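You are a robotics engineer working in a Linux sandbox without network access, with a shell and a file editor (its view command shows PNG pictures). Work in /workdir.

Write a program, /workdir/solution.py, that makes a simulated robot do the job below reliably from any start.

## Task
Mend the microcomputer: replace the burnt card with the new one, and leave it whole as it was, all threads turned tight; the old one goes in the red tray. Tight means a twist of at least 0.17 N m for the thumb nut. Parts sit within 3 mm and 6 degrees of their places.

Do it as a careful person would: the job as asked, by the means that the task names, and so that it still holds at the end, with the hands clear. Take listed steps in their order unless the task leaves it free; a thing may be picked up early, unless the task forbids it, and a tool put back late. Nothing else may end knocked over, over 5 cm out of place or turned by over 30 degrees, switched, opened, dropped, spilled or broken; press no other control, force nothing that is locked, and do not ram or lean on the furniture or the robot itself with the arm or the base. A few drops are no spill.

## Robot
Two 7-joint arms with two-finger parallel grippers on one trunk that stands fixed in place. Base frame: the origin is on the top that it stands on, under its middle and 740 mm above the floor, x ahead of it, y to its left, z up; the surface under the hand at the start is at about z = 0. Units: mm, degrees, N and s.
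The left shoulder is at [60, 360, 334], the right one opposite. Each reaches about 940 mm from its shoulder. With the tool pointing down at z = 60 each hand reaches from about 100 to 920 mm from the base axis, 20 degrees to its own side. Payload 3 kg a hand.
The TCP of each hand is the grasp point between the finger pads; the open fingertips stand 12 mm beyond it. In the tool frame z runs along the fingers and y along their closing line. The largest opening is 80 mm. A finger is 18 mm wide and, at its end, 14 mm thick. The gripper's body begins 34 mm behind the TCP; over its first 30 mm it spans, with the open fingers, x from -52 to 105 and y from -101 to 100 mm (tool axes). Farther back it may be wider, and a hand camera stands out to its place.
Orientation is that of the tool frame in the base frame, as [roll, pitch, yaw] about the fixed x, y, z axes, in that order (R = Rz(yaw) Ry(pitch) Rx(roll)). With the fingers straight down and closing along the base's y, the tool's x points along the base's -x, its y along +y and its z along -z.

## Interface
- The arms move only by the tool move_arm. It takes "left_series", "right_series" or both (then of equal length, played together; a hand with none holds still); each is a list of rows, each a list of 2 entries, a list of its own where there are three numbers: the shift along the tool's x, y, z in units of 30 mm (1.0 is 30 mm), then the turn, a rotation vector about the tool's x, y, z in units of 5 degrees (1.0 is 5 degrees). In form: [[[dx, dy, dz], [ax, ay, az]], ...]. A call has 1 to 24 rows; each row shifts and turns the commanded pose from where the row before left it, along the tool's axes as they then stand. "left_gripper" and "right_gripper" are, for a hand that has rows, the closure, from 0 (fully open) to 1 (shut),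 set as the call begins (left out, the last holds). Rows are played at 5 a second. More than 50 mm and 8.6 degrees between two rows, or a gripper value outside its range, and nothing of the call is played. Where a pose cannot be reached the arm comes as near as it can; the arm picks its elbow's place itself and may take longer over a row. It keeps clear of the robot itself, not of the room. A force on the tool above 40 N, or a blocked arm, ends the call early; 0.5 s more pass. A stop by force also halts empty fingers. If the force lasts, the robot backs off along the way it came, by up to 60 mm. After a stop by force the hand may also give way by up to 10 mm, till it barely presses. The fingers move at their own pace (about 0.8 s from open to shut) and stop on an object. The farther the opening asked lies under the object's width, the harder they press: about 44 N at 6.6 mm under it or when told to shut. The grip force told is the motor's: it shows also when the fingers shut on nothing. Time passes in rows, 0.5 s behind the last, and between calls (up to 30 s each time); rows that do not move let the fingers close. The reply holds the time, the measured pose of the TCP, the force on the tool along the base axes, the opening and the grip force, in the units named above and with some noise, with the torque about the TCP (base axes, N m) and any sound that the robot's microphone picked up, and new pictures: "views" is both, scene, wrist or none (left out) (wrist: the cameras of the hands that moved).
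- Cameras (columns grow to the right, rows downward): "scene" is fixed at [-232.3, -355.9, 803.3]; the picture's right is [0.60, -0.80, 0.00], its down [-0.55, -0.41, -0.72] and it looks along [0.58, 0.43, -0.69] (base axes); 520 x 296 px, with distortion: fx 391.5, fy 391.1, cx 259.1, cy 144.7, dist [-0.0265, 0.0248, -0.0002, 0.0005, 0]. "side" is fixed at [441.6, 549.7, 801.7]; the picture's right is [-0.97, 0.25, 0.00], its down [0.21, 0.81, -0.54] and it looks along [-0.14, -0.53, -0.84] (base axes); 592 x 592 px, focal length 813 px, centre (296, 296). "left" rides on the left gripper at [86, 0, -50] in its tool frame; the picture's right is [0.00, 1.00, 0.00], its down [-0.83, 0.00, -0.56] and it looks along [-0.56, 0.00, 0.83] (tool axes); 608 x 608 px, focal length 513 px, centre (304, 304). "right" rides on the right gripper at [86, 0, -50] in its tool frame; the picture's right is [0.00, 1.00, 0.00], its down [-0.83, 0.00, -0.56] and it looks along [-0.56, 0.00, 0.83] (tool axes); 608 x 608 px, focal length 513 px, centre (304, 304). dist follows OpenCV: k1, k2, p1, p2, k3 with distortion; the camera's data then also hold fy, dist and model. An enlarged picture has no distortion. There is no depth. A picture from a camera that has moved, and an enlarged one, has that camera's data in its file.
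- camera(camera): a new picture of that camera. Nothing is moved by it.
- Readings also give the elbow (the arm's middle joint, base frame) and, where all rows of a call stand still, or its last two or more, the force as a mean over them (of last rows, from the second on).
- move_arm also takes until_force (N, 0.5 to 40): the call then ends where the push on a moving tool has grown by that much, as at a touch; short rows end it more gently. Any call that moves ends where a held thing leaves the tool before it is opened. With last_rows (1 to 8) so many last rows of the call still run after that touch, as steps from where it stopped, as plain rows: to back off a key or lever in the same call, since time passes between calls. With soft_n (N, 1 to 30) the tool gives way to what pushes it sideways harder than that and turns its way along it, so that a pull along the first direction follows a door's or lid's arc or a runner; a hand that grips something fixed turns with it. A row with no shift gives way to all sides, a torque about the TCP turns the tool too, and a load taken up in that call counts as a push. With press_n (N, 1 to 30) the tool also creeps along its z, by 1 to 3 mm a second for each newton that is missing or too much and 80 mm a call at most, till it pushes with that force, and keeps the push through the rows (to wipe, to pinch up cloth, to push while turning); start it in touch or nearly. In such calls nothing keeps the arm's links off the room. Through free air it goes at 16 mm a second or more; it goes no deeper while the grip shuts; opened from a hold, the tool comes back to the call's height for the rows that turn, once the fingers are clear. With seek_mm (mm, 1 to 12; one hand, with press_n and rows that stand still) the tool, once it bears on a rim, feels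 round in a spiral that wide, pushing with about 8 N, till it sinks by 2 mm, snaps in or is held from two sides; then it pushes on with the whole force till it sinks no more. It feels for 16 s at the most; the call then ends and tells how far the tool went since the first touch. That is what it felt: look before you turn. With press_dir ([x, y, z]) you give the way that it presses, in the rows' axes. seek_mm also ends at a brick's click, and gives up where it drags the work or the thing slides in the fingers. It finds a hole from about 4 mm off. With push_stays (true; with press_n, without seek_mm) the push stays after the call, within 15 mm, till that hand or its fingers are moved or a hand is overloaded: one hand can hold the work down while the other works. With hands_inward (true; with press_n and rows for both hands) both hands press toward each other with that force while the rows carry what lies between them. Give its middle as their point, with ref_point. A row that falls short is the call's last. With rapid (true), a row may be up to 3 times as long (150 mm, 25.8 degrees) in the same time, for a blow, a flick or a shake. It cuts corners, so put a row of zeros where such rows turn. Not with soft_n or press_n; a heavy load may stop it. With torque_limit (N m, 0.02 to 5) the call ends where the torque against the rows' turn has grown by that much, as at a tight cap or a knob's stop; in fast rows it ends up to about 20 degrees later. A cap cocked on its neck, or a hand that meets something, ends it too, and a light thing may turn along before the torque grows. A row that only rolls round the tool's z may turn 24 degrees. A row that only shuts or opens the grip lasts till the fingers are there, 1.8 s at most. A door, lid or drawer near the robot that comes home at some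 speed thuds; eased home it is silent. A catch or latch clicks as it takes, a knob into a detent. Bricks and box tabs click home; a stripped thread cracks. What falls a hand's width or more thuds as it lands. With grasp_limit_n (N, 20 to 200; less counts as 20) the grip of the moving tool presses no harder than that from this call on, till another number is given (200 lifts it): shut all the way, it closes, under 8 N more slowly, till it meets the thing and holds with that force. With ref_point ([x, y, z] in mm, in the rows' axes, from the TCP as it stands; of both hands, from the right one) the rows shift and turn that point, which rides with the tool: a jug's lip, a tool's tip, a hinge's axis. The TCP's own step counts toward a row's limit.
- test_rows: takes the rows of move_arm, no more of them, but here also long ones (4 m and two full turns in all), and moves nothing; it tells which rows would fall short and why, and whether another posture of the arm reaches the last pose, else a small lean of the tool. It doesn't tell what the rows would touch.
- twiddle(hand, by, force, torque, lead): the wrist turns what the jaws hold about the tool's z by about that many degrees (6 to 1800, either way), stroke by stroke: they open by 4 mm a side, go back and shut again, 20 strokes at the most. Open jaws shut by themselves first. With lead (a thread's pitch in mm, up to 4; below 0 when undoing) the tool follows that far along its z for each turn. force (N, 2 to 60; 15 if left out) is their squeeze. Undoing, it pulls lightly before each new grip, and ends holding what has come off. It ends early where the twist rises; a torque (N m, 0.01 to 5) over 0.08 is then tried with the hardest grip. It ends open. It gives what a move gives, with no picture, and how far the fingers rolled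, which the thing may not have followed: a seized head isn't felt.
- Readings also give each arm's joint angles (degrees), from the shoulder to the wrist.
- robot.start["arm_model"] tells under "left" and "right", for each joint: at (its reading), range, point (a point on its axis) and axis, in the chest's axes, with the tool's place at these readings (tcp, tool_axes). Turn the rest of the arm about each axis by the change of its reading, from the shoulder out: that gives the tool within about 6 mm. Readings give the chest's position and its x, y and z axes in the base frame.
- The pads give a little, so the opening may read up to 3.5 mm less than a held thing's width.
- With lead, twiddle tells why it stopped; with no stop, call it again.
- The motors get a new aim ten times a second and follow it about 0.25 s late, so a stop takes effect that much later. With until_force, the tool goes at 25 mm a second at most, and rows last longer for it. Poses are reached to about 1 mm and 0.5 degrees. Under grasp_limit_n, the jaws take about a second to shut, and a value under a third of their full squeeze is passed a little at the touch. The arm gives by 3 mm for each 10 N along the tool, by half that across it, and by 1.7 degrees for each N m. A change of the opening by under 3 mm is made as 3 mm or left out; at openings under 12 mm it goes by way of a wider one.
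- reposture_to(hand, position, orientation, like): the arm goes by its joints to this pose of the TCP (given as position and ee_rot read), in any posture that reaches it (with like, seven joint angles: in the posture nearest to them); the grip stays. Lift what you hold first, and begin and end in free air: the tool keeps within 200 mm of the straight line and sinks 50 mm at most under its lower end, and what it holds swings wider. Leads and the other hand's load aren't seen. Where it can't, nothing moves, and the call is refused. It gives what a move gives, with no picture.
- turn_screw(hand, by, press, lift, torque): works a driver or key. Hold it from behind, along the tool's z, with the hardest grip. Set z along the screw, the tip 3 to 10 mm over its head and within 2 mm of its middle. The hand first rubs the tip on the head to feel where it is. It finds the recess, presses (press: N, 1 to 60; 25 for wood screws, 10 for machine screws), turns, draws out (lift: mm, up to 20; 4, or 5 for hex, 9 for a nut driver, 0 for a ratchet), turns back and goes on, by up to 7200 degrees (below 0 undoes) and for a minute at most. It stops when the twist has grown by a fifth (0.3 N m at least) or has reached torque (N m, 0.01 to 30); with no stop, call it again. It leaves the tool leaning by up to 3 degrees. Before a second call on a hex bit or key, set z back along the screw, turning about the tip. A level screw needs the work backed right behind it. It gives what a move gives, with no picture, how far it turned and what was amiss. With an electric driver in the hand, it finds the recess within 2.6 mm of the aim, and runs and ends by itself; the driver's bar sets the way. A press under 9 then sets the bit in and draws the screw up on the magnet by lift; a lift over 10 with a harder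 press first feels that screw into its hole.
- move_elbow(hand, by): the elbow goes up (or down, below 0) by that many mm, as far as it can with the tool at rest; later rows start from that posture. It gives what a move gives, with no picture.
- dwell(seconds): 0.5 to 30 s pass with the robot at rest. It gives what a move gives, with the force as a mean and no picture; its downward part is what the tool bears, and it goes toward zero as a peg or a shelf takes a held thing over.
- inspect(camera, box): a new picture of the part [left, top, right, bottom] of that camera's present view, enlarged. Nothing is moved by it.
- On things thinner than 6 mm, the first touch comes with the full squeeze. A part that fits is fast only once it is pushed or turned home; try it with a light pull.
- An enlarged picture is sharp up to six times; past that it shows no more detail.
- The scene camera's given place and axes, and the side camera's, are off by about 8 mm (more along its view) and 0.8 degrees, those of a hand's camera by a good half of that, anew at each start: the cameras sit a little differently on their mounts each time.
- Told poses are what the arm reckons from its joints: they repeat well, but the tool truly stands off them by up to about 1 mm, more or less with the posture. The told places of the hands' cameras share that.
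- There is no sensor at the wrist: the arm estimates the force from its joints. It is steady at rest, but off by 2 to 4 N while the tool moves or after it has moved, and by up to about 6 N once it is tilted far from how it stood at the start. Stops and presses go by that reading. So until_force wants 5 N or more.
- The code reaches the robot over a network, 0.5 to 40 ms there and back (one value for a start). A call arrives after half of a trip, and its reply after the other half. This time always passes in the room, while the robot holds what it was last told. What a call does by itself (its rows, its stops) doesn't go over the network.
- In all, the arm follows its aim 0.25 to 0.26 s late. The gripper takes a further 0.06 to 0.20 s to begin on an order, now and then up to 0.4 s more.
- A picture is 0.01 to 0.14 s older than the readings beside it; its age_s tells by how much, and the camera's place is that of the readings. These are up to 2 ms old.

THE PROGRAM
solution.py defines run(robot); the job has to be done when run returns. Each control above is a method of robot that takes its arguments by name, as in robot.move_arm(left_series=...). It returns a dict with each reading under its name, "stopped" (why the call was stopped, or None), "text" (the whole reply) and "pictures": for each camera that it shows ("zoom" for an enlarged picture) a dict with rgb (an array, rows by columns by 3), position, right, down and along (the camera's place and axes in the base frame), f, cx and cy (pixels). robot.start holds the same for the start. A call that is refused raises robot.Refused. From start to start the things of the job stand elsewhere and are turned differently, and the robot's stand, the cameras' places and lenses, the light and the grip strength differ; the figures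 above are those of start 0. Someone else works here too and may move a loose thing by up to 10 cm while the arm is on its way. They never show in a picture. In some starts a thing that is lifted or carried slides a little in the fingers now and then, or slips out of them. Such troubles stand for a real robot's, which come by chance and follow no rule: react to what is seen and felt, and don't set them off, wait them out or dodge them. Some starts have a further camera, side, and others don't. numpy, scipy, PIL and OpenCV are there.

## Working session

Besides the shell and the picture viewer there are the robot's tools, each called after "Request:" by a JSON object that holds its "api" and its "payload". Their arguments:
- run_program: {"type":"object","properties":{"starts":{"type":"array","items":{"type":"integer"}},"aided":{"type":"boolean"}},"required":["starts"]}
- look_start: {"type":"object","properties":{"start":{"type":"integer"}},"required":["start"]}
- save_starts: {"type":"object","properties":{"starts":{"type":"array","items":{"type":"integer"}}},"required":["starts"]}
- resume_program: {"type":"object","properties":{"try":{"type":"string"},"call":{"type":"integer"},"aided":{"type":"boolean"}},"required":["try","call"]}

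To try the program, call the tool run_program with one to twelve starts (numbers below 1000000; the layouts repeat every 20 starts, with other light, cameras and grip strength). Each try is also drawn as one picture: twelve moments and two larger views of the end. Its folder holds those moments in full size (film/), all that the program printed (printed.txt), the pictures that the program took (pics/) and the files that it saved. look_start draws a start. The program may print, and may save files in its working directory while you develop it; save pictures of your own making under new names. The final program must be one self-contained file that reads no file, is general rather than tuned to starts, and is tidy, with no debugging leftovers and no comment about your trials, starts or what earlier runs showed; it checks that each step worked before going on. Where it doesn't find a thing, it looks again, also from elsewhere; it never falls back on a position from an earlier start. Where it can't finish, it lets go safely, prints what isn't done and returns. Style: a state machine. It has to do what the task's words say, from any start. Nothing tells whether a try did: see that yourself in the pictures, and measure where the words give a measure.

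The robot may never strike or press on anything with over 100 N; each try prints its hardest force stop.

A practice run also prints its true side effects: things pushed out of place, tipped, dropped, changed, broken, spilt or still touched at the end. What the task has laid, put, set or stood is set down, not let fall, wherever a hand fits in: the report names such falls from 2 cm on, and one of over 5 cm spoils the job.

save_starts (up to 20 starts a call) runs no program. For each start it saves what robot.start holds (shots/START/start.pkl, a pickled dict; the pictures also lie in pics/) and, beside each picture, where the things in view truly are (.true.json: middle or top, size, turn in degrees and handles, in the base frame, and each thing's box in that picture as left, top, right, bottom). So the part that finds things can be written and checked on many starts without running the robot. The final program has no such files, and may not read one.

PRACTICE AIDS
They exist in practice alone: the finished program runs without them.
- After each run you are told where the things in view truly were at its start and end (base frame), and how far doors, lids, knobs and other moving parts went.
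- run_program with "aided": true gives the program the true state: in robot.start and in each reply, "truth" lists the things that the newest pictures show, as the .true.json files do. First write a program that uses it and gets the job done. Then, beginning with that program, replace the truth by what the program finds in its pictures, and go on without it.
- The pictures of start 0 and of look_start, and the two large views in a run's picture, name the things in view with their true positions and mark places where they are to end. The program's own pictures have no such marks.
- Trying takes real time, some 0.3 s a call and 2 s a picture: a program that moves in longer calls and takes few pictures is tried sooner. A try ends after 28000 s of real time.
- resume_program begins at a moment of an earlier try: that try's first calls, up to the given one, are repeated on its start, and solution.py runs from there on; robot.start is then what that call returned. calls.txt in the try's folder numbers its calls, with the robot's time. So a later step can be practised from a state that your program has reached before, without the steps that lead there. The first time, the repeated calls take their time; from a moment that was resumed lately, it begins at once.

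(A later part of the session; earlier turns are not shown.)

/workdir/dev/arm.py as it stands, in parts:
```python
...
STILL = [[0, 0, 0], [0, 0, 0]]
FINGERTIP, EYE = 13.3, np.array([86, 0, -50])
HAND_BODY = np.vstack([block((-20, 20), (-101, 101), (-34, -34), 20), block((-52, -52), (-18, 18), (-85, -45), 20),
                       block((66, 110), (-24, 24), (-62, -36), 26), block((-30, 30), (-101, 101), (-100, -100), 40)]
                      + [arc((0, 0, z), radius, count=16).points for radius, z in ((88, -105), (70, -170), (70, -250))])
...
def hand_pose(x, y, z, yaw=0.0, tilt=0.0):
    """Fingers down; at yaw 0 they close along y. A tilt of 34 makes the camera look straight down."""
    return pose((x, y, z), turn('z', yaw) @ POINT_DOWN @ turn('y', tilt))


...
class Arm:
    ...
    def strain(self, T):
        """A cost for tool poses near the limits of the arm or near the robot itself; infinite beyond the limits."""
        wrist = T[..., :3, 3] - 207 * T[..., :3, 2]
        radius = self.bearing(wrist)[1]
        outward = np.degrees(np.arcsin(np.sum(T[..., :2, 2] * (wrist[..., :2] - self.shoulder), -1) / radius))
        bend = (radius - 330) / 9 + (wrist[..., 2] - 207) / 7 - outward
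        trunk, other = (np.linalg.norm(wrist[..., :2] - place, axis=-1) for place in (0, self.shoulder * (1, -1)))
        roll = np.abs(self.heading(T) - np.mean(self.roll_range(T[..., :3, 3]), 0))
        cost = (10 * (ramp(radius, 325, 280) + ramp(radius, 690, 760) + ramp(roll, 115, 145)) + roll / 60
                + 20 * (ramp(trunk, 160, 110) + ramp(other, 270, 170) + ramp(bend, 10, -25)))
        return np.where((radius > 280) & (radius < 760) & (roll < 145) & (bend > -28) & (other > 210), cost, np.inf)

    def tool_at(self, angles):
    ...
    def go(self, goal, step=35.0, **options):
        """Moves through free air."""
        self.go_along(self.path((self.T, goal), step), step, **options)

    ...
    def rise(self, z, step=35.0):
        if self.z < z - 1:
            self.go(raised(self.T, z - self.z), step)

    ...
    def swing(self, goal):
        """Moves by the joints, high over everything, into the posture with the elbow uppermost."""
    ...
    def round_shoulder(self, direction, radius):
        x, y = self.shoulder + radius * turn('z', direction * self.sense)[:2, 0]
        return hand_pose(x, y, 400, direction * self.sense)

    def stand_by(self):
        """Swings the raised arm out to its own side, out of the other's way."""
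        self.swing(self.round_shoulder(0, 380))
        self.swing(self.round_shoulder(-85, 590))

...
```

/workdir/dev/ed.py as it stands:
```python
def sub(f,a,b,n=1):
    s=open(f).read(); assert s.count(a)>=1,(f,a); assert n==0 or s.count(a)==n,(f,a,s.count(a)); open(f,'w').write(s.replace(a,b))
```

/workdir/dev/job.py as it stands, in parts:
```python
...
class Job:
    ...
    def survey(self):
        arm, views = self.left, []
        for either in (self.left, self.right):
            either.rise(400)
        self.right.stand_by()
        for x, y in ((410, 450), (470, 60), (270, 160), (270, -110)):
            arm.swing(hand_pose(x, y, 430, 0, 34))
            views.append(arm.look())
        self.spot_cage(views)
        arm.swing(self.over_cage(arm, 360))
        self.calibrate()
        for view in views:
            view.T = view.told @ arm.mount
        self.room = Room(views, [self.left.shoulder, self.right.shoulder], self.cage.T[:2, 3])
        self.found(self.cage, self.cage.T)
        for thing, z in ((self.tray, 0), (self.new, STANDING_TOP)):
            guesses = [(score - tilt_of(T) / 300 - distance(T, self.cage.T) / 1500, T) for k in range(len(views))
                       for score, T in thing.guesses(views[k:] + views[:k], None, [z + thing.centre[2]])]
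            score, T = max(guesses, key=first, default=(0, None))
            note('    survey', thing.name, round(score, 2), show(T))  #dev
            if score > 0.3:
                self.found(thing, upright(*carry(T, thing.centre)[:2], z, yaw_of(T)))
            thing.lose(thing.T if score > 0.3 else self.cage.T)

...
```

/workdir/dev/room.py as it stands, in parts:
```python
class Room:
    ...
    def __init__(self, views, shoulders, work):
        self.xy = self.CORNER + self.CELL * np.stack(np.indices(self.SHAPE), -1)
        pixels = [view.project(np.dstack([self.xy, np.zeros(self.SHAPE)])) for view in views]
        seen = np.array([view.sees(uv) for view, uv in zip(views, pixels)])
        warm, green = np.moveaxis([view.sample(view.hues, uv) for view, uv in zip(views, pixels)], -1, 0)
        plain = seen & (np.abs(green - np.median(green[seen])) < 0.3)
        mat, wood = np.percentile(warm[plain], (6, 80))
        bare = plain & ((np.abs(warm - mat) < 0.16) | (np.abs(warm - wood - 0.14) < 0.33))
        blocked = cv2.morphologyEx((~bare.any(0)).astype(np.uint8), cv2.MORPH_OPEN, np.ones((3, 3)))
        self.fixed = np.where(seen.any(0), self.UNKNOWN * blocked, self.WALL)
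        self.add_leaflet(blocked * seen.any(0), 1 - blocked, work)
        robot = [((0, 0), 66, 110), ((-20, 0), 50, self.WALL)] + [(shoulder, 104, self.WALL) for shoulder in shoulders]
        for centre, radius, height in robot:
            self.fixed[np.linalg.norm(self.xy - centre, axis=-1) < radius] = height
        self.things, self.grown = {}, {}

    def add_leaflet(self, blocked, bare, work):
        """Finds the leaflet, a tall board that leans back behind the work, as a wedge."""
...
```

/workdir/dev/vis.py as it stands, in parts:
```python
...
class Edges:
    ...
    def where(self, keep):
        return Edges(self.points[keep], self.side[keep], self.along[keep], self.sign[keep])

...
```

```bash
cd /workdir/dev && cat vis.py lidvis.py dbg.py lib.py; cat h_n.py h_cards.py h_drop.py
```

```text
from collections import Counter
from contextlib import suppress
from functools import cached_property
from itertools import product

import cv2
import numpy as np
from scipy.ndimage import maximum_filter1d
from scipy.optimize import least_squares
from scipy.spatial import ConvexHull
from scipy.spatial.transform import Rotation as Rot

UP = np.array([0.0, 0.0, 1.0])


def first(pair):
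    return pair[0]


def pose(p=(0, 0, 0), R=None):
    T = np.eye(4)
    T[:3, 3] = p
    if R is not None:
        T[:3, :3] = R
    return T


def turn(axis, degrees):
    return Rot.from_euler(axis, degrees, degrees=True).as_matrix()


def upright(x, y, z, yaw=0.0):
    return pose((x, y, z), turn('z', yaw))


def nudge(v):
    """Pose from three shifts (mm) and a rotation vector (degrees); several poses from rows of them."""
    v = np.asarray(v, float)
    T = np.tile(np.eye(4), v.shape[:-1] + (1, 1))
    T[..., :3, 3], T[..., :3, :3] = v[..., :3], Rot.from_rotvec(np.radians(v[..., 3:])).as_matrix()
    return T


def inv(T):
    return pose(-T[:3, :3].T @ T[:3, 3], T[:3, :3].T)


def carry(T, points):
    return np.asarray(points, float) @ T[:3, :3].T + T[:3, 3]


def yaw_of(T):
    return np.degrees(np.arctan2(T[1, 0], T[0, 0]))


def tilt_of(T):
    return np.degrees(np.arccos(np.clip(T[2, 2], -1, 1)))


def angle_between(A, B):
    return np.degrees(np.arccos(np.clip((np.trace(A[:3, :3].T @ B[:3, :3]) - 1) / 2, -1, 1)))


def distance(A, B):
    return np.linalg.norm((A - B)[:3, 3])


def wrap(angle, period=360.0):
    return (angle + period / 2) % period - period / 2


def raised(T, by):
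    return pose((0, 0, by)) @ T


def drawn_back(T, by):
    """A tool pose moved back along its fingers."""
    return T @ pose((0, 0, -by))


def carry_each(poses, points):
    """The points as each of several poses puts them: (poses, points, 3)."""
    poses = np.asarray(poses)
    return points @ poses[:, :3, :3].transpose(0, 2, 1) + poses[:, None, :3, 3]


def block(xs, ys, zs, step=10.0):
    """Points that fill a box given by three (low, high) pairs."""
    axes = [np.linspace(low, high, int(np.ceil((high - low) / step)) + 1) for low, high in (xs, ys, zs)]
    return np.stack(np.meshgrid(*axes, indexing='ij'), -1).reshape(-1, 3)


def ramp(values, zero, one):
    return np.clip((values - zero) / (one - zero), 0, 1)


class View:
    """A hand camera's picture.

    `mount` corrects the camera's told pose; `screens` are the solids, with their poses,
    that the hand itself puts in front of the camera.
    """

    def __init__(self, picture, mount, screens):
        self.rgb, self.screens = np.asarray(picture['rgb'], np.float32), screens
        self.f = picture['f']
        self.centre = np.array([picture['cx'], picture['cy']]) - 0.5
        axes = np.column_stack([picture['right'], picture['down'], picture['along']])
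        self.told = pose(picture['position'], Rot.from_matrix(axes).as_matrix())
        self.T = self.told if mount is None else self.told @ mount
        self.smooth = cv2.GaussianBlur(self.rgb, (0, 0), 0.6)

    @property
    def eye(self):
        return self.T[:3, 3]

    def pixels(self, local):
        return self.f * local[..., :2] / np.maximum(local[..., 2:], 1e-3) + self.centre

    def project(self, points):
        return self.pixels(carry(inv(self.T), points))

    def shows(self, uv, margin=0):
        h, w = self.rgb.shape[:2]
        return np.all((uv >= margin) & (uv <= np.array([w, h]) - 1 - margin), axis=-1)

    def unhidden(self, points):
        return ~np.any([solid.hides(carry(inv(T), points), carry(inv(T), self.eye)) for solid, T in self.screens], 0)

    @cached_property
    def clear(self):
        """1 at the pixels that no screen covers, else 0."""
        mask = np.ones(self.rgb.shape[:2], np.float32)
        for solid, T in self.screens:
            cv2.fillConvexPoly(mask, cv2.convexHull(np.int32(self.project(carry(T, solid.corners)))), 0)
        return cv2.erode(mask, np.ones((5, 5), np.uint8))

    def sees(self, uv):
        return self.shows(uv, 2) & (self.sample(self.clear, uv) > 0.5)

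    @cached_property
    def hues(self):
        """Red against blue and green against both, as logarithms: these hardly change in shadow."""
        r, g, b = np.moveaxis(np.log(cv2.GaussianBlur(self.rgb, (0, 0), 1.0) + 2), -1, 0)
        return np.dstack([r - b, 2 * g - r - b])

    @cached_property
    def colours(self):
        """How well each pixel answers to some named colours, from 0 to 1."""
        warm, green = np.moveaxis(self.hues, -1, 0)
        grey = cv2.GaussianBlur(self.rgb.mean(2), (0, 0), 1.0) + 5
        around = cv2.morphologyEx(grey, cv2.MORPH_CLOSE, np.ones((self.span(45),) * 2, np.uint8))
        red, dark = ramp(green, -0.3, -0.55) * ramp(warm, 0.6, 0.9), ramp(grey / around, 0.8, 0.55)
        board = ramp(green, 0.25, 0.5) * ramp(warm, 0.45, 0.2)
        return {'yellow': ramp(green, 0.28, 0.5) * ramp(warm, 0.45, 0.7), 'red': red, 'not red': 1 - red,
                'green': board, 'not green': 1 - board, 'blue': ramp(warm, -0.45, -0.8),
                'board': np.maximum(board, 0.7 * ramp(grey, 50, 35)),
                'dark': dark * ramp(np.abs(green), 0.5, 0.25), 'not dark': 1 - dark}

    def span(self, size):
        """About how many pixels a length on the bench covers."""
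        return int(np.clip(size * self.f / self.eye[2], 3, 300)) | 1

    def on_plane(self, uv, z):
        uv = np.asarray(uv, float)
        rays = np.concatenate([(uv - self.centre) / self.f, np.ones(uv.shape[:-1] + (1,))], -1)
        rays = rays @ self.T[:3, :3].T
        return self.eye + rays * ((z - self.eye[2]) / rays[..., 2:])

    def sample(self, image, uv):
        uv = uv.astype(np.float32)
        return cv2.remap(image, uv[..., 0], uv[..., 1], cv2.INTER_LINEAR, borderMode=cv2.BORDER_REPLICATE)

    def plan(self, image, middle, z, half, cell):
        """The image laid on the level plane z (rows along x, columns along y)."""
        steps = np.arange(-half, half + cell / 2, cell)
        x, y = np.meshgrid(middle[0] + steps, middle[1] + steps, indexing='ij')
        points = np.stack([x, y, np.full_like(x, z)], -1)
        uv = self.project(points)
        return self.sample(image, uv), self.shows(uv), points


class Edges:
    """Points on a thing's edges, with their directions.

    `side` points across each edge, out of the face that it bounds; `sign` is +1 where
    that face is brighter than what lies beyond, -1 where darker and 0 where unknown.
    """

    def __init__(self, points, side, along, sign=0):
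        self.points = np.asarray(points, float).reshape(-1, 3)
        self.side = np.broadcast_to(np.asarray(side, float), self.points.shape)
        self.along = np.broadcast_to(np.asarray(along, float), self.points.shape)
        self.sign = np.broadcast_to(sign, len(self.points))

    def __add__(self, other):
        return Edges(*(np.concatenate([getattr(self, k), getattr(other, k)])
                       for k in ('points', 'side', 'along', 'sign')))

    def where(self, keep):
        return Edges(self.points[keep], self.side[keep], self.along[keep], self.sign[keep])

    def facing_away(self, eye):
        """Keeps the edges whose side wall is hidden from the eye."""
        return self.where(np.sum((eye - self.points) * self.side, 1) < 0)


def line(a, b, side, sign=0, step=2.0):
    a, b = np.array(a, float), np.array(b, float)
    length = np.linalg.norm(b - a)
    count = max(1, round(length / step))
    return Edges(a + np.outer((np.arange(count) + 0.5) / count, b - a), side, (b - a) / length, sign)


def arc(centre, radius, start=0, end=360, count=36, sign=0, hole=False):
    a = np.radians(start + (end - start) * (np.arange(count) + 0.5) / count)
    out = np.column_stack([np.cos(a), np.sin(a), 0 * a])
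    return Edges(np.asarray(centre) + radius * out, -out if hole else out, np.cross(UP, out), sign)


def joined(parts):
    parts = list(parts)
    return sum(parts[1:], parts[0])


class Solid:
    """A convex body."""

    def __init__(self, corners, sign=0):
        self.corners = np.asarray(corners, float)
        hull = ConvexHull(self.corners)
        self.planes = hull.equations
        lines, faces = [], []
        for (i, k), j in np.ndenumerate(hull.neighbors):
            m, n = self.planes[[i, j], :3]
            if i < j and m @ n < 0.9999:
                lines.append(line(*self.corners[np.delete(hull.simplices[i], k)], m + n, sign))
                faces += [(i, j)] * len(lines[-1].points)
        self.edges, self.faces = joined(lines), np.array(faces)

    def outline(self, eye):
        front = (self.planes @ np.r_[eye, 1] > 0)[self.faces]
        return self.edges.where(front[:, 0] != front[:, 1])

    def hides(self, points, eye):
        """True where the body lies between a point and the eye."""
        start = points @ self.planes[:, :3].T + self.planes[:, 3] + 0.1
        end = self.planes @ np.r_[eye, 1] + 0.1
        share = start / np.where(start == end, 1e-9, start - end)
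        enter = np.where(start > 0, np.where(end > 0, np.inf, share), 0).max(-1)
        return enter < np.where((start <= 0) & (end > 0), share, 1).min(-1)


def box(xs, ys, zs, bevel=0.0):
    """A box from three (low, high) pairs, with bevelled edges."""
    corners = np.array([(x, y, z) for x in xs for y in ys for z in zs], float)
    inward = np.sign(corners.mean(0) - corners) * bevel
    return Solid(np.vstack([corners + inward * (1 - axis) for axis in np.eye(3)]) if bevel else corners)


def round_body(rings, sign=0, middle=(0, 0), count=32):
    """A body of revolution from (radius, height) pairs."""
    return Solid(np.vstack([arc((*middle, z), radius, count=count).points for radius, z in rings]), sign)


class Model:
    """A thing as a camera sees it: the outlines of its solids and the marks on them."""

    def __init__(self, solids, marks=(), screens=()):
        self.solids, self.marks, self.screens = solids, list(marks), list(screens)

    def __call__(self, eye):
        edges = joined([solid.outline(eye) for solid in self.solids] + self.marks)
        hidden = np.any([solid.hides(edges.points, eye) for solid in self.solids + self.screens], 0)
        return edges.where(~hidden)


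FINGER = Solid([(x * s, y, z) for s in (-1, 1) for x, y, z in
                ((10.5, -1.5, 13.2), (10.5, 15, 13.2), (10.5, -1.5, -10), (13, 14, -36), (13, 45, -36))])


def match_edges(view, edges, T, reach):
    """Seeks each edge point across its line, up to `reach` pixels from where T puts it."""
    to_camera = inv(view.T) @ T
    uv = view.pixels(carry(to_camera, edges.points))
    along = view.pixels(carry(to_camera, edges.points + 0.1 * edges.along)) - uv
    along /= np.linalg.norm(along, axis=1, keepdims=True) + 1e-12
    normal = along[:, ::-1] * [1, -1]
    outward = view.pixels(carry(to_camera, edges.points + 0.1 * edges.side)) - uv
    normal *= np.where(np.sum(outward * normal, 1) < 0, -1, 1)[:, None]
    offsets = np.arange(-reach - 1.5, reach + 1.6, 0.5)
    across = uv[:, None] + offsets[None, :, None] * normal[:, None]
    profile = np.mean([view.sample(view.smooth, across + k * along[:, None]) for k in (-1.5, 0, 1.5)], 0)
    fall = (profile[:, :-4] - profile[:, 4:]) / (profile.mean(1, keepdims=True) + 20)
    offsets = offsets[2:-2]
    strength = np.where(edges.sign[:, None] == 0, np.sqrt(np.mean(fall ** 2, 2)),
                        edges.sign[:, None] * fall.mean(2))
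    inner = strength[:, 1:-1]
    peak = (inner >= strength[:, :-2]) & (inner > strength[:, 2:]) & (inner > 0.035)
    merit = np.where(peak, np.sqrt(np.abs(inner)) * np.exp(-0.7 * (offsets[1:-1] / reach) ** 2), 0)
    rows, best = np.arange(len(uv)), merit.argmax(1) + 1
    a, b, c = (strength[rows, best + k] for k in (-1, 0, 1))
    shift = offsets[best] + 0.25 * (a - c) / np.minimum(a - 2 * b + c, -1e-6)
    shown = view.shows(uv, 4) & view.unhidden(carry(T, edges.points))
    found = shown & (merit.max(1) > 0)
    return edges.points[found], (uv + shift[:, None] * normal)[found], normal[found], shown.sum()


def misfit(view, match, to_camera):
    points, uv, normal, _ = match
    return np.sum((view.pixels(carry(to_camera, points)) - uv) * normal, 1)


def fit(views, model, T, slack, reaches=(8, 5, 3, 2)):
    """Moves the pose T till model(eye) lies on the pictures' edges.

    `slack` holds the expected errors of T along and about its own axes (0: fixed).
    Returns the pose and the share of edge points that agree with it.
    """
    slack = np.array(slack, float)
    free = slack > 0

    def posed(x):
        v = np.zeros(6)
        v[free] = x * slack[free]
        return T @ nudge(v)

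    x, share = np.zeros(free.sum()), 0.0
    for reach in reaches:
        now = posed(x)
        matches = [match_edges(v, model(carry(inv(now), v.eye)), now, reach) for v in views]
        if sum(len(m[0]) for m in matches) < 12:
            return T, 0.0

        def errors(x):
            return np.concatenate([misfit(v, m, inv(v.T) @ posed(x)) for v, m in zip(views, matches)])

        scale = max(0.4, reach / 4)
        x = least_squares(lambda x: np.r_[softened(errors(x), scale), x], x, max_nfev=15).x
        share = np.sum(np.abs(errors(x)) < 1.0) / sum(m[3] for m in matches)
    return posed(x), share


def softened(errors, scale):
    """Residuals whose squares grow only logarithmically, so that stray edges count little."""
    return np.sign(errors) * np.sqrt(np.log1p((errors / scale) ** 2))


LID_TOP = 105.0
SEEMING_HEIGHTS = LID_TOP + np.arange(-20, 21, 4)
STUD_Y = 72.0
SLOTS = [(side * 27.0, 9.0 * k) for side in (-1, 1) for k in range(-6, 7)]
LID_EDGES = joined(
    [line((x - 9, y + s * 2.09, 0), (x + 9, y + s * 2.09, 0), (0, -s, 0), 0, 4.5) for x, y in SLOTS for s in (-1, 1)]
    + [arc((x + s * 8.75, y, 0), 2, 45 - 90 * s, 135 - 90 * s, 2, 0, True) for x, y in SLOTS for s in (-1, 1)]
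    + [line((s * 45, -76, 0), (s * 45, 76, 0), (s, 0, 0), 0, 3) for s in (-1, 1)]
    + [line((-39, s * 82, 0), (39, s * 82, 0), (0, s, 0), 0, 2) for s in (-1, 1)])
LID_SCREENS = [box((-8, 8), (-21, 21), (0, 24))] + [box((-13, 13), (y - 13, y + 13), (0, 18)) for y in (-STUD_Y, STUD_Y)]


def lid_model(eye):
    """The lid's edges; its frame lies in the middle of its top face, y through the holes."""
    edges = LID_EDGES.facing_away(eye)
    return edges.where(~np.any([screen.hides(edges.points, eye) for screen in LID_SCREENS], 0))


def slot_stencil(yaw, cell):
    steps = np.arange(-76, 76 + cell / 2, cell)
    grid = np.stack(np.meshgrid(steps, steps, indexing='ij'), -1) @ turn('z', yaw)[:2, :2]
    x, y = np.abs(grid[..., 0]), grid[..., 1]
    off = np.hypot(np.maximum(np.abs(x - 27) - 9, 0), y - 9 * np.clip(np.round(y / 9), -6, 6))
    inside = (x > 11) & (x < 43) & (np.abs(y) < 64)
    stencil = np.clip(off - 2, -0.7, 0.7)
    return ((stencil - stencil[inside].mean()) * inside).astype(np.float32), inside.astype(np.float32)


def spot_lid(view, middle, half, heights, yaws):
    """Finds the lid's vent slots by correlation. Returns scores and rough poses: the best, and one slot to either side."""
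    cell, best = 1.0, (0.0, None)
    shades = np.uint8(90 * np.log(view.smooth / 20 + 1))
    stencils = [(yaw, *slot_stencil(yaw, cell)) for yaw in yaws]
    for z in heights:
        flat, shown, points = view.plan(shades, middle, z, half + 76, cell)
        flat = -np.minimum(np.abs(np.float32(flat) - cv2.medianBlur(flat, 27)).max(2) / 90, 0.5)
        flat = (flat - cv2.blur(flat, (31, 31))) * shown
        for yaw, stencil, inside in stencils:
            energy = cv2.matchTemplate(flat * flat, inside, cv2.TM_CCORR) + 0.002 * inside.sum()
            score = cv2.matchTemplate(flat, stencil, cv2.TM_CCORR) / np.sqrt(energy) / np.linalg.norm(stencil)
            i, j = np.unravel_index(score.argmax(), score.shape)
            if score[i, j] > best[0]:
                best = (float(score[i, j]), pose(points[i + 76, j + 76], turn('z', yaw)))
    return [(best[0] + 0.2, best[1] @ pose((0, y, 0))) for y in (0, -9, 9) if best[0] > 0.3]


def calibrate(views, lid):
    """Finds a hand camera's true mount from views of the closed lid, and the lid's pose; None if they do not agree."""
    matches = []
    for view in views:
        guesses = spot_lid(view, lid[:2, 3], 32, SEEMING_HEIGHTS, yaw_of(lid) + np.arange(-3, 4, 1.5))
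        T, share = max((fit([view], lid_model, T, (3, 3, 3, 1, 1, 1), (6, 4, 3, 2, 2)) for _, T in guesses),
                       key=lambda pair: pair[1], default=(None, 0))
        note('    view', show(T), round(share, 2))  #dev
        if share < 0.5:
            return None
        matches.append(match_edges(view, lid_model(carry(inv(T), view.eye)), T, 2))

    def errors(x):
        mount, T = nudge(x[:6]), upright(x[6], x[7], LID_TOP, x[8])
        return np.concatenate([misfit(v, m, inv(v.told @ mount) @ T) for v, m in zip(views, matches)])

    x = np.r_[np.zeros(6), lid[:2, 3], yaw_of(lid)]
    prior = np.array([5, 5, 8, 0.5, 0.5, 0.5])
    x = least_squares(lambda x: np.r_[errors(x) / 2, x[:6] / prior], x).x
    note('    calibration', x, np.median(np.abs(errors(x))))  #dev
    if np.median(np.abs(errors(x))) > 0.9 or np.linalg.norm(x[3:6]) > 2.5:
        return None
    return nudge(x[:6]), upright(x[6], x[7], LID_TOP, x[8])


import pickle as _pickle, time as _time, zlib as _zlib, base64 as _b64, traceback as _tb
_LOG = open('log.txt', 'w', buffering=1)
_N = [0]
TRUE = {}
BLOB = None
LIMIT = [1200]
_SAID = Counter()


def print(*a, _p=print):
    _SAID[a] += 1
    if _SAID[a] < 3 and sum(min(v, 2) for v in _SAID.values()) < 14 or str(a[0]).startswith(('The', 'Not', 'CRASH')): _p(*a)
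np.set_printoptions(precision=2, suppress=True, linewidth=200)


def note(*a):
    _LOG.write(' '.join(map(str, a)) + '\n')


def show(T):
    if T is None: return 'None'
    return '[%.2f %.2f %.2f | %.2f %.2f %.2f]' % (*T[:3, 3], *Rot.from_matrix(T[:3, :3]).as_euler('xyz', degrees=True))


def absorb(r):
    if 'truth' in r:
        TRUE.clear()
    for t in r.get('truth', []):
        TRUE.setdefault(t['name'], []).append(t)


def compare(thing, T=None):
    T = thing.T if T is None else T
    name, mid = {'cage': ('card cage', (0, 0, -47)), 'lid': ('cage lid', (0, 0, 10.5)), 'red tray': ('red tray', (0, 0, 4)),
                 'burnt card': ('burnt card', (0, 0, -35)), 'new card': ('new card', (0, 0, -35))}.get(thing.name, ('thumb nut', (0, 0, -8.5)))
    p = carry(T, mid)
    ts = sorted(TRUE.get(name, []), key=lambda t: np.linalg.norm(np.array(t.get('centre', t.get('top'))) - p))
    if ts:
        t = ts[0]
        note('    TRUE', thing.name, p.round(1), 'err', (p - t.get('centre', t.get('top'))).round(1), 'yaw %.1f/%s tilt %.1f/%s' % (yaw_of(T), t.get('yaw'), tilt_of(T), t.get('tilt')))
    else:
        note('    AT', thing.name, p.round(1), 'yaw %.1f tilt %.1f' % (yaw_of(T), tilt_of(T)))


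def trace(arm):
    r, h = arm.reply, arm.hand
    extra = [l for l in r['text'].split('\n') if l.strip() and not l.startswith(('left_', 'right_', 'chest', 't:')) and 'allow a turn' not in l]
    import sys
    f = sys._getframe(2); names = []
    while f and f.f_code.co_name != 'run' and len(names) < 3:
        if f.f_code.co_name not in ('play', 'follow', 'go_along', '<listcomp>', '<genexpr>'): names.append(f.f_code.co_name)
        f = f.f_back
    note('  #%d t%.1f %s %s p[%.1f %.1f %.1f] y%.1f F%s T%s w%.1f q%s' % (_N[0], r['t'], h[0].upper(), '<'.join(names), *arm.T[:3, 3], arm.heading(arm.T),
         r[h + '_wrist_force'], r[h + '_ft_torque'][2], arm.width, [int(q) for q in r[h + '_joint angles']]), ' | '.join(extra)[:400])


class Counted:
    def __init__(s, robot):
        s._r = robot; s.start = robot.start; s.Refused = robot.Refused
    def __getattr__(s, k):
        if k.startswith('_'): raise AttributeError(k)
        f = getattr(s._r, k)
        def g(**kw):
            _N[0] += 1
            if _N[0] > LIMIT[0]: raise RuntimeError('call limit')
            r = f(**kw)
            absorb(r)
            if k in ('camera', 'inspect'): note('  #%d picture' % _N[0], kw)
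            return r
        return g


def _plain(o, skip):
    return {k: v for k, v in o.__dict__.items() if k not in skip}


def _things(job):
    return {t.name: t for t in (job.cage, job.lid, job.tray, job.old, job.new, *job.nuts)}


def mark(job, state):
    note('STATE', state, 'call', _N[0])
    d = {'state': state, 'call': _N[0], 'arm': job.arm.hand,
         'job': _plain(job, ('robot', 'left', 'right', 'arm', 'room', 'cage', 'lid', 'tray', 'old', 'new', 'nuts', 'states', 'usual')),
         'room': job.room and _plain(job.room, ('grown', 'xy')),
         'things': {n: _plain(t, ('model', 'twin')) for n, t in _things(job).items()},
         'arms': {a.hand: dict(_plain(a, ('robot', 'reply', 'load')), load=a.load and a.load.name) for a in (job.left, job.right)}}
    open('state_%04d.bin' % _N[0], 'wb').write(_zlib.compress(_pickle.dumps(d)))


def restore(job, d):
    job.__dict__.update(d['job']); job.arm = getattr(job, d['arm'])
    if d['room']:
        job.room = Room.__new__(Room); job.room.__dict__.update(d['room']); job.room.grown = {}
        job.room.xy = Room.CORNER + Room.CELL * np.stack(np.indices(Room.SHAPE), -1)
    things = _things(job)
    for n, t in things.items(): t.__dict__.update(d['things'][n])
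    for h, a in d['arms'].items():
        getattr(job, h).__dict__.update(a); getattr(job, h).load = things.get(a['load'])


def develop(robot, Job):
    try:
        if BLOB:
            d, robot.start = _pickle.loads(_b64.b64decode(BLOB))
            d = _pickle.loads(_zlib.decompress(d))
            job = Job(robot); restore(job, d); _N[0] = d['call']
            if 'hook' in globals(): hook(job)
            job.run(d['state'])
        else:
            job = Job(robot)
            if 'hook' in globals(): hook(job)
            job.run()
    except Exception as e:
        note(_tb.format_exc()); print('CRASH', repr(e))
    note('END')
import glob,pickle,time
from pio import load
from mont import mont
src=''.join(open('/workdir/dev/'+f).read() for f in open('/workdir/dev/parts').read().split())
def trace(*a):pass
def note(*a):print(*a)
def compare(*a):pass
exec(compile(src,'parts','exec'))
np.set_printoptions(precision=2,suppress=True,linewidth=200)
def show(T):
    if T is None: return 'None'
    return '[%.2f %.2f %.2f | %.2f %.2f %.2f]' % (*T[:3, 3], *Rot.from_matrix(T[:3, :3]).as_euler('xyz', degrees=True))
class FakeRobot:
    start=pickle.load(open('/workdir/shots/0/start.pkl','rb'))
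def pics(d,h): return [f for f in sorted(glob.glob(f'/workdir/runs/{d}/pics/*_{h}.png')) if '/000_' not in f]
import zlib
def state(d,tag='a'): return pickle.loads(zlib.decompress(open(f'/workdir/runs/{d}/state_{tag}.bin','rb').read()))
exec(open('/workdir/dev/tools.py').read().replace('from vis import *','').split('def cal005')[0])
CAM=pose((86,0,-50),Rot.from_matrix(np.array([[0,1,0],[-0.829,0,-0.559],[-0.559,0,0.829]]).T).as_matrix())
def tool_of(v): return v.told@inv(CAM)
def VF(f,m=None,w=80):
    v=View(load(f),m,[]); v.tool=tool_of(v)
    v.screens=[(FINGER, v.tool @ pose(R=turn('z', side)) @ pose((0, w / 2, 0))) for side in (0, 180)]
    return v
def V(d,n,h,m,w=80): return VF(f'/workdir/runs/{d}/pics/{n:03d}_{h}.png',m,w)
import re
def picfile(d,n):
    calls=[int(m.group(1)) for m in re.finditer(r'#(\d+) picture',open(f'/workdir/runs/{d}/log.txt').read())]
    files=sorted((f for f in glob.glob(f'/workdir/runs/{d}/pics/*.png') if '/000_' not in f),key=lambda f:int(f.split('/')[-1].split('_')[0]))
    files=files[len(files)-len(calls):] if len(files)>len(calls) else files
    return files[calls.index(n)]
def st(d,n=None):
    fs=sorted(glob.glob(f'/workdir/runs/{d}/state_*.bin'))
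    if n is not None: fs=[f for f in fs if int(f[-8:-4])<=n] or fs[:1]
    return pickle.loads(zlib.decompress(open(fs[-1],'rb').read()))
def VC(d,n,w=None):
    f=picfile(d,n); h='left' if 'left' in f else 'right'
    if w is None:
        w=80
        for m in re.finditer(r'#(\d+) t\S+ ([LR]) .*? w([\d.]+) q',open(f'/workdir/runs/{d}/log.txt').read()):
            if int(m.group(1))<n and m.group(2)==h[0].upper(): w=float(m.group(3))
    return VF(f,st(d)['arms'][h]['mount'],w)
def room_of(s):
    r=Room.__new__(Room); r.__dict__.update(s['room']); r.grown={}; r.xy=Room.CORNER+Room.CELL*np.stack(np.indices(Room.SHAPE),-1); return r
def room_pic(r,z=2,marks=()):
    H=np.max([r.fixed,*r.things.values()],0)
    im=cv2.applyColorMap(np.uint8(np.clip(H/300,0,1)**.5*255),cv2.COLORMAP_JET); im[H==0]=255
    im=cv2.resize(im[::-1,::-1],None,fx=z,fy=z,interpolation=cv2.INTER_NEAREST)
    f=lambda x,y:(int((Room.SHAPE[1]-1-(y-Room.CORNER[1])/4+.5)*z),int((Room.SHAPE[0]-1-(x-Room.CORNER[0])/4+.5)*z))
    for y,c in((360,(0,160,0)),(-360,(160,0,160))):
        for rr in(300,745): cv2.circle(im,f(60,y),int(rr/4*z),c,1)
    for p in marks: cv2.circle(im,f(*p[:2]),3,(0,0,0),-1)
    return im
def note(*a):pass
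def ex(thing,d,calls,place,last=None,pic=False):
    views=[VC(d,n) for n in calls]; t=time.time()
    thing.last=last if last is not None else pose()
    v,T=thing.identify(views,None if place is None else np.array(place,float))
    print(d,calls,'t %.1f  %.2f'%(time.time()-t,v),show(T),'tilt %.0f'%tilt_of(T) if T is not None else '')
    return [overlay(v,thing.model_at(T),T,box='auto') for v in views] if pic else T

class _R(FakeRobot): Refused=Exception
def job_at(d,n):
    s=st(d,n); job=Job(_R())
    job.__dict__.update(s['job']); job.arm=getattr(job,s['arm']); job.room=room_of(s)
    th={t.name:t for t in (job.cage,job.lid,job.tray,job.old,job.new,*job.nuts)}
    for k,t in th.items(): t.__dict__.update(s['things'][k])
    for h,a in s['arms'].items():
        getattr(job,h).__dict__.update(a); getattr(job,h).load=th.get(a['load'])
    return job
def hook(job):
    LIMIT[0] = _N[0] + 22
def hook(job):
    rng = np.random.default_rng(int(abs(job.robot.start['left_position'][0] * 10) + job.robot.start['pictures']['left']['rgb'].sum() % 9973) if 'pictures' in job.robot.start else 1)
    left = {'new card': 2, 'burnt card': 1}
    LIMIT[0] = 800
    plain = Arm.play
    import sys
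    def play(self, rows, opening=None, **options):
        f = sys._getframe(1); names = []
        while f: names.append(f.f_code.co_name); f = f.f_back
        names = [n for n in names if n not in ('play', 'follow', 'go_along', 'go')]
        if self.load and left.get(self.load.name) and len(rows) > 2 and names[0] == 'travel' and names[1] in ('insert', 'scrap'):
            T, near = self.T, []
            for k, (s, r) in enumerate(rows):
                T = T @ pose(30 * np.array(s), Rot.from_rotvec(5 * np.array(r), degrees=True).as_matrix())
                p = carry(inv(job.cage.last) @ T @ self.hold, (0, 0, -35))
                if abs(p[0]) < 85 and abs(p[1]) < 125: near.append(k + 1)
            if near:
                left[self.load.name] -= 1
                k = int(rng.choice(near))
                stopped = plain(self, rows[:k], opening, **options)
                if stopped: return stopped
                note('SABOTAGE', self.load.name, show(self.T @ self.hold), 'in cage', show(inv(job.cage.last) @ self.T @ self.hold))
                plain(self, [STILL], self.width + 6)
                plain(self, [STILL], 0)
        return plain(self, rows, opening, **options)
    Arm.play = play
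def hook(job):
    rng = np.random.default_rng(int(abs(job.robot.start['left_position'][0] * 10) + job.robot.start['pictures']['left']['rgb'].sum() % 9973) if 'pictures' in job.robot.start else 1)
    left = [2]
    plain = Arm.play
    def play(self, rows, opening=None, **options):
        moving = self.load and len(rows) > 2 and 'press_n' not in options and np.abs(np.array(rows)[:, 0]).sum() > 0.6
        if moving and left[0] and rng.random() < (0.07 if 'until_force' not in options else 0.03):
            left[0] -= 1
            k = int(rng.integers(1, len(rows)))
            stopped = plain(self, rows[:k], opening, **options)
            if stopped: return stopped
            note('SABOTAGE', self.load.name, show(self.T @ self.hold))
            plain(self, [STILL], self.width + 6)
            plain(self, [STILL], 0)
        return plain(self, rows, opening, **options)
    Arm.play = play
```

```bash
cd /workdir/dev && cat lq.sh; for s in 115 121 129 112; do echo == $s; grep -E '^  #' ../runs/025_start$s/log.txt | head -14 | cut -c1-260; done; grep -l -E 'leant' ../runs/02[35]_*/log.txt
```

```text
#!/bin/bash
# lg.sh run from to [width]  : compact log between call numbers
awk -v a=${2:-0} -v b=${3:-99999} '{ if (match($0,/^  #[0-9]+/)) n=substr($0,4,RLENGTH-3)+0; if (n>=a && n<=b) print }' /workdir/runs/$1/log.txt | grep -v ' picture ' | sed -e 's/ q\[[^]]*\]//' -e 's/stopped in row [0-9]* ([a-z]* hand): //' -e 's/the force on the tool changed by as much as was asked[^|]*/TOUCH/' -e 's/the torque grew by the amount asked[^|]*/TORQUE/' -e 's/stops so far: [0-9]*, the hardest at [0-9]* N//' -e 's/^ *//' -e 's/\.00\b//g' | grep -v -E "refit|TRUE (cage|lid|.* nut)|in hand" | cut -c1-${4:-150}
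== 115
  #0 t0.0 L __init__<__init__<develop p[477.6 84.2 361.5] y0.0 F[0.0, 0.0, 0.0] T0.0 w80.0 q[48, -9, -14, 124, -2, 64, 35] 
  #0 t0.0 R __init__<__init__<develop p[566.2 -300.7 366.5] y0.0 F[0.0, 0.0, 0.0] T0.0 w80.0 q[2, -7, 4, 122, 0, 65, 6] 
  #1 t1.0 L go<rise<survey p[477.8 84.6 400.1] y0.0 F[1.4, -1.1, -0.5] T-0.13 w80.0 q[47, -10, -13, 120, -2, 70, 35] 
  #2 t1.7 R go<rise<survey p[566.0 -300.7 399.9] y0.0 F[2.7, -0.2, -1.5] T-0.05 w80.0 q[2, -9, 4, 118, 0, 70, 6] 
  #3 t3.1 R swing<stand_by<survey p[439.7 -359.5 399.7] y0.0 F[2.0, 0.3, 1.8] T-0.03 w80.0 q[0, -32, 0, 140, 0, 72, 0] 
  #4 t7.0 R swing<stand_by<survey p[112.5 -947.5 399.5] y-85.1 F[-0.8, -0.3, 0.2] T-0.05 w80.0 q[-85, 5, 0, 102, 0, 72, 0] 
  #5 t9.3 L swing<survey p[410.0 450.2 430.1] y-0.1 F[0.8, -0.4, 1.8] T-0.25 w80.0 q[-9, -13, 0, 116, -6, 109, -10] 
  #6 picture {'camera': 'left'}
  #7 t11.0 L swing<survey p[474.3 308.0 433.9] y0.9 F[1.9, 1.2, 0.9] T-0.08 w80.0 q[-2, -3, 7, 105, 3, 110, 6] the left wrist leant on something, up to 187 N | hardest press of base, trunk or arm so far: 43 N | stops so far: 1 | stopped (left hand): the arm wa
  #8 picture {'camera': 'left'}
  #9 t12.7 L swing<survey p[269.6 159.7 429.4] y-0.0 F[0.1, 1.9, -0.9] T-0.1 w80.0 q[29, -30, 1, 132, 17, 106, 30] the left wrist leant on something, up to 14 N | hardest press of base, trunk or arm so far: 43 N | stops so far: 1
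  #10 picture {'camera': 'left'}
  #11 t15.1 L swing<survey p[270.0 -109.9 430.4] y0.1 F[0.6, 0.9, -0.4] T0.0 w80.0 q[50, 2, 4, 101, 27, 95, 52] hardest press of base, trunk or arm so far: 43 N | stops so far: 1
  #12 picture {'camera': 'left'}
== 121
  #0 t0.0 L __init__<__init__<develop p[556.3 341.7 374.1] y-0.1 F[0.0, 0.0, 0.0] T0.0 w80.0 q[2, -10, 0, 124, 0, 66, 2] head pan, tilt: [-36.8, 68.8]
  #0 t0.0 R __init__<__init__<develop p[511.9 -145.0 365.9] y0.0 F[0.0, 0.0, 0.0] T0.0 w80.0 q[19, -9, 5, 124, 1, 65, 24] head pan, tilt: [-36.8, 68.8]
  #1 t0.8 L go<rise<survey p[556.0 342.2 400.3] y-0.1 F[-0.2, 1.1, -0.4] T-0.01 w80.0 q[2, -11, 0, 121, 0, 70, 2] head pan, tilt: [-36.8, 68.8]
  #2 t1.5 R go<rise<survey p[512.0 -144.9 400.0] y0.0 F[1.4, 0.3, 0.3] T-0.15 w80.0 q[19, -10, 5, 120, 1, 70, 24] head pan, tilt: [-36.8, 68.8]
  #3 t3.0 R swing<stand_by<survey p[439.4 -360.6 400.3] y0.1 F[-0.9, 2.3, -1.0] T-0.06 w80.0 q[0, -32, 0, 140, 0, 72, 0] head pan, tilt: [-36.8, 68.8]
  #4 t6.2 R swing<stand_by<survey p[110.8 -948.2 399.7] y-84.9 F[0.2, -1.3, 1.2] T-0.02 w80.0 q[-86, 5, 0, 101, 0, 73, 0] head pan, tilt: [-36.8, 68.8]
  #5 t7.8 L swing<survey p[410.1 449.7 429.4] y-0.3 F[2.0, -0.9, -4.0] T-0.01 w80.0 q[-9, -13, 0, 117, -6, 109, -10] head pan, tilt: [-36.8, 68.8]
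  #6 picture {'camera': 'left'}
  #7 t9.6 L swing<survey p[476.4 301.0 432.9] y0.6 F[0.7, -1.0, -2.5] T0.03 w80.0 q[-2, -3, 8, 105, 3, 110, 6] the left wrist leant on something, up to 169 N | head pan, tilt: [-36.8, 68.8] | hardest press of base, trunk or arm so far: 39 N | stops so far: 1 |
  #8 picture {'camera': 'left'}
  #9 t11.4 L swing<survey p[269.6 159.8 430.0] y0.1 F[0.8, 0.8, 0.9] T0.14 w80.0 q[29, -30, 1, 132, 17, 106, 30] the left wrist leant on something, up to 12 N | head pan, tilt: [-36.8, 68.8] | hardest press of base, trunk or arm so far: 39 N | stops so far: 1
  #10 picture {'camera': 'left'}
  #11 t13.1 L swing<survey p[269.9 -110.5 429.9] y-0.1 F[0.5, 0.3, -1.6] T0.1 w80.0 q[50, 2, 4, 101, 26, 96, 53] head pan, tilt: [-36.8, 68.8] | hardest press of base, trunk or arm so far: 39 N | stops so far: 1
  #12 picture {'camera': 'left'}
== 129
  #0 t0.0 L __init__<__init__<develop p[522.4 362.9 380.5] y0.0 F[0.0, 0.0, 0.0] T0.0 w79.9 q[0, -16, 0, 129, 0, 67, 0] 
  #0 t0.0 R __init__<__init__<develop p[536.3 -116.7 295.5] y0.0 F[0.0, 0.0, 0.0] T0.0 w79.9 q[22, 0, 4, 124, 0, 55, 27] 
  #1 t0.8 L go<rise<survey p[521.9 362.9 400.1] y-0.0 F[-0.7, 0.5, 0.0] T-0.05 w79.9 q[0, -17, 0, 127, 0, 70, 0] 
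  #2 t1.9 R go<rise<survey p[536.0 -116.9 400.1] y0.0 F[1.7, -0.6, -1.3] T0.03 w79.9 q[22, -4, 4, 113, 0, 70, 26] 
  #3 t3.6 R swing<stand_by<survey p[440.1 -360.1 399.6] y-0.1 F[1.4, -0.5, 0.8] T0.11 w79.9 q[0, -32, 0, 140, 0, 72, 0] 
  #4 t6.8 R swing<stand_by<survey p[110.8 -948.0 399.8] y-85.1 F[2.6, 0.7, 1.4] T-0.02 w79.9 q[-85, 5, 0, 101, 0, 72, 0] 
  #5 t8.5 L swing<survey p[410.2 450.1 430.2] y-0.1 F[1.1, 0.7, -0.5] T-0.05 w79.9 q[-9, -13, -1, 116, -6, 109, -10] 
  #6 picture {'camera': 'left'}
  #7 t10.7 L swing<survey p[463.8 306.4 431.8] y0.8 F[1.4, 1.2, -0.2] T0.13 w79.9 q[-2, -5, 7, 108, 3, 109, 6] the left wrist leant on something, up to 170 N | hardest press of base, trunk or arm so far: 38 N | stops so far: 1 | stopped (left hand): the arm wa
  #8 picture {'camera': 'left'}
  #9 t12.4 L swing<survey p[269.8 159.9 430.1] y-0.2 F[1.7, 1.9, 0.0] T0.04 w79.9 q[29, -30, 0, 133, 17, 106, 30] hardest press of base, trunk or arm so far: 38 N | stops so far: 1
  #10 picture {'camera': 'left'}
  #11 t14.3 L swing<survey p[270.1 -110.6 430.1] y0.0 F[0.5, 1.4, -0.1] T0.14 w79.9 q[50, 2, 5, 101, 27, 96, 53] hardest press of base, trunk or arm so far: 38 N | stops so far: 1
  #12 picture {'camera': 'left'}
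== 112
  #0 t0.0 L __init__<__init__<develop p[494.5 206.5 367.9] y0.0 F[0.0, 0.0, 0.0] T0.0 w79.9 q[9, -16, 9, 131, 2, 65, 17] 
  #0 t0.0 R __init__<__init__<develop p[586.3 -160.9 326.4] y0.0 F[0.0, 0.0, 0.0] T0.0 w79.9 q[15, 2, 4, 115, 0, 61, 20] 
  #1 t1.3 L go<rise<survey p[494.3 206.5 399.9] y0.0 F[-0.5, -0.5, -0.7] T0.02 w79.9 q[9, -17, 9, 127, 2, 70, 17] 
  #2 t2.4 R go<rise<survey p[585.9 -161.2 400.1] y0.0 F[1.3, -0.9, -0.5] T-0.19 w79.9 q[15, 0, 5, 108, 0, 71, 20] 
  #3 t4.8 R swing<stand_by<survey p[440.5 -359.7 400.0] y0.1 F[2.3, 0.7, -1.0] T0.0 w79.9 q[0, -32, 0, 139, 0, 72, 0] 
  #4 t7.9 R swing<stand_by<survey p[111.2 -947.8 400.0] y-84.7 F[0.5, -2.2, -1.1] T-0.05 w79.9 q[-85, 5, 0, 102, 0, 72, 0] 
  #5 t9.6 L swing<survey p[409.6 450.2 430.3] y0.1 F[-2.0, -2.1, -1.2] T-0.3 w79.9 q[-9, -13, 0, 117, -6, 109, -10] 
  #6 picture {'camera': 'left'}
  #7 t11.4 L swing<survey p[470.2 58.8 429.6] y-0.1 F[-2.3, -0.8, -1.1] T-0.13 w79.9 q[27, 10, 2, 90, 16, 109, 30] 
  #8 picture {'camera': 'left'}
  #9 t13.3 L swing<survey p[269.4 160.4 429.8] y0.1 F[-0.5, -1.9, 1.2] T-0.33 w79.9 q[29, -30, 1, 133, 17, 106, 30] 
  #10 picture {'camera': 'left'}
  #11 t15.2 L swing<survey p[269.7 -110.1 429.7] y-0.1 F[-1.5, -2.2, -1.2] T-0.11 w79.9 q[49, 2, 5, 101, 27, 96, 53] 
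  #12 picture {'camera': 'left'}
../runs/023_start101/log.txt
../runs/023_start109/log.txt
../runs/025_start115/log.txt
../runs/025_start118/log.txt
../runs/025_start121/log.txt
../runs/025_start129/log.txt
```

```bash
cd /workdir/dev && ./py <<'EOF'
from ed import sub
sub('job.py','''        for either in (self.left, self.right):
            either.rise(400)
        self.right.stand_by()
        for x, y in ((410, 450), (470, 60), (270, 160), (270, -110)):
            arm.swing(hand_pose(x, y, 430, 0, 34))
''','''        for either in (self.left, self.right):
            either.rise(400)
            either.go(either.round_shoulder(0, 380))
        self.right.stand_by()
        for x, y, tilt in ((385, 450, 34), (350, 60, 15), (270, 160, 34), (270, -110, 34)):
            arm.swing(hand_pose(x, y, 430, 0, tilt))
''')
sub('arm.py','''FINGERTIP, EYE = 13.3, np.array([86, 0, -50])
''','''FINGERTIP, EYE = 13.3, np.array([86, 0, -50])
BENCH_DEPTH = 630.0
''')
sub('arm.py','''        """A cost for tool poses near the limits of the arm or near the robot itself; infinite beyond the limits."""''',
'''        """A cost for tool poses near the arm's limits, the robot itself or the back of the bench; infinite beyond them."""''')
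sub('arm.py','''        return np.where((radius > 280) & (radius < 760) & (roll < 145) & (bend > -28) & (other > 210), cost, np.inf)
''','''        within = (radius > 280) & (radius < 760) & (roll < 145) & (bend > -28)
        return np.where(within & (other > 210) & (wrist[..., 0] < BENCH_DEPTH - 70), cost, np.inf)
''')
sub('room.py','''        self.things, self.grown = {}, {}

    def add_leaflet''','''        self.fixed[self.xy[..., 0] > BENCH_DEPTH] = self.WALL
        self.things, self.grown = {}, {}

    def add_leaflet''')
EOF
grep -n "leant" ../runs/023_start101/log.txt ../runs/023_start109/log.txt ../runs/025_start118/log.txt | cut -c1-250 | head -20; grep -h -E "^    spot" ../runs/025_start118/log.txt; grep -h leaflet ../runs/025_start118/log.txt
```

```text
../runs/023_start101/log.txt:240:  #162 t300.6 L feel<lower<touch_bench p[435.4 516.2 26.8] y-89.8 F[-0.4, 2.1, 0.7] T0.2 w13.8 q[12, 23, -25, 149, 45, 13, -145] the left forearm leant on something, up to 7 N
../runs/023_start101/log.txt:241:  #163 t303.4 L feel<lower<touch_bench p[436.1 516.6 17.5] y-89.8 F[1.0, 1.2, 0.4] T0.11 w13.8 q[9, 25, -22, 148, 48, 12, -147] the left forearm leant on something, up to 5 N | stopped in row 11 (left hand): the force
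../runs/023_start109/log.txt:241:  #162 t294.3 L feel<lower<touch_bench p[451.5 356.3 17.5] y-90.0 F[1.1, -1.6, 2.8] T-0.05 w13.9 q[27, 23, -17, 151, 45, 9, -123] the left forearm leant on something, up to 6 N | stopped in row 12 (left hand): the for
../runs/025_start118/log.txt:257:  #168 t316.0 L go<descend<travel p[484.3 532.3 47.7] y-90.2 F[-2.2, -0.6, -2.5] T0.13 w13.9 q[15, 24, -30, 141, 37, 20, -139] the left forearm leant on something, up to 4 N
../runs/025_start118/log.txt:258:  #169 t317.5 L feel<lower<touch_bench p[483.4 532.2 26.8] y-89.8 F[-0.9, -0.4, -1.4] T0.2 w13.9 q[10, 27, -25, 140, 41, 17, -142] the left forearm leant on something, up to 9 N
../runs/025_start118/log.txt:259:  #170 t320.1 L feel<lower<touch_bench p[483.6 532.3 18.3] y-90.2 F[-0.9, -1.8, 0.5] T0.12 w13.9 q[10, 29, -24, 140, 42, 17, -143] the left forearm leant on something, up to 7 N | stopped in row 10 (left hand): the fo
    spot [372.00 -44.00 0.00 | 0.00 0.00 15.00]
    spot [308.00 260.00 0.00 | 0.00 0.00 -135.00]
    spot [484.00 532.00 0.00 | 0.00 0.00 -90.00]
    spot [484.00 548.00 0.00 | 0.00 0.00 75.00]
leaflet 0.79 [420.00 180.00 0.00 | 0.00 0.00 4.00]
```

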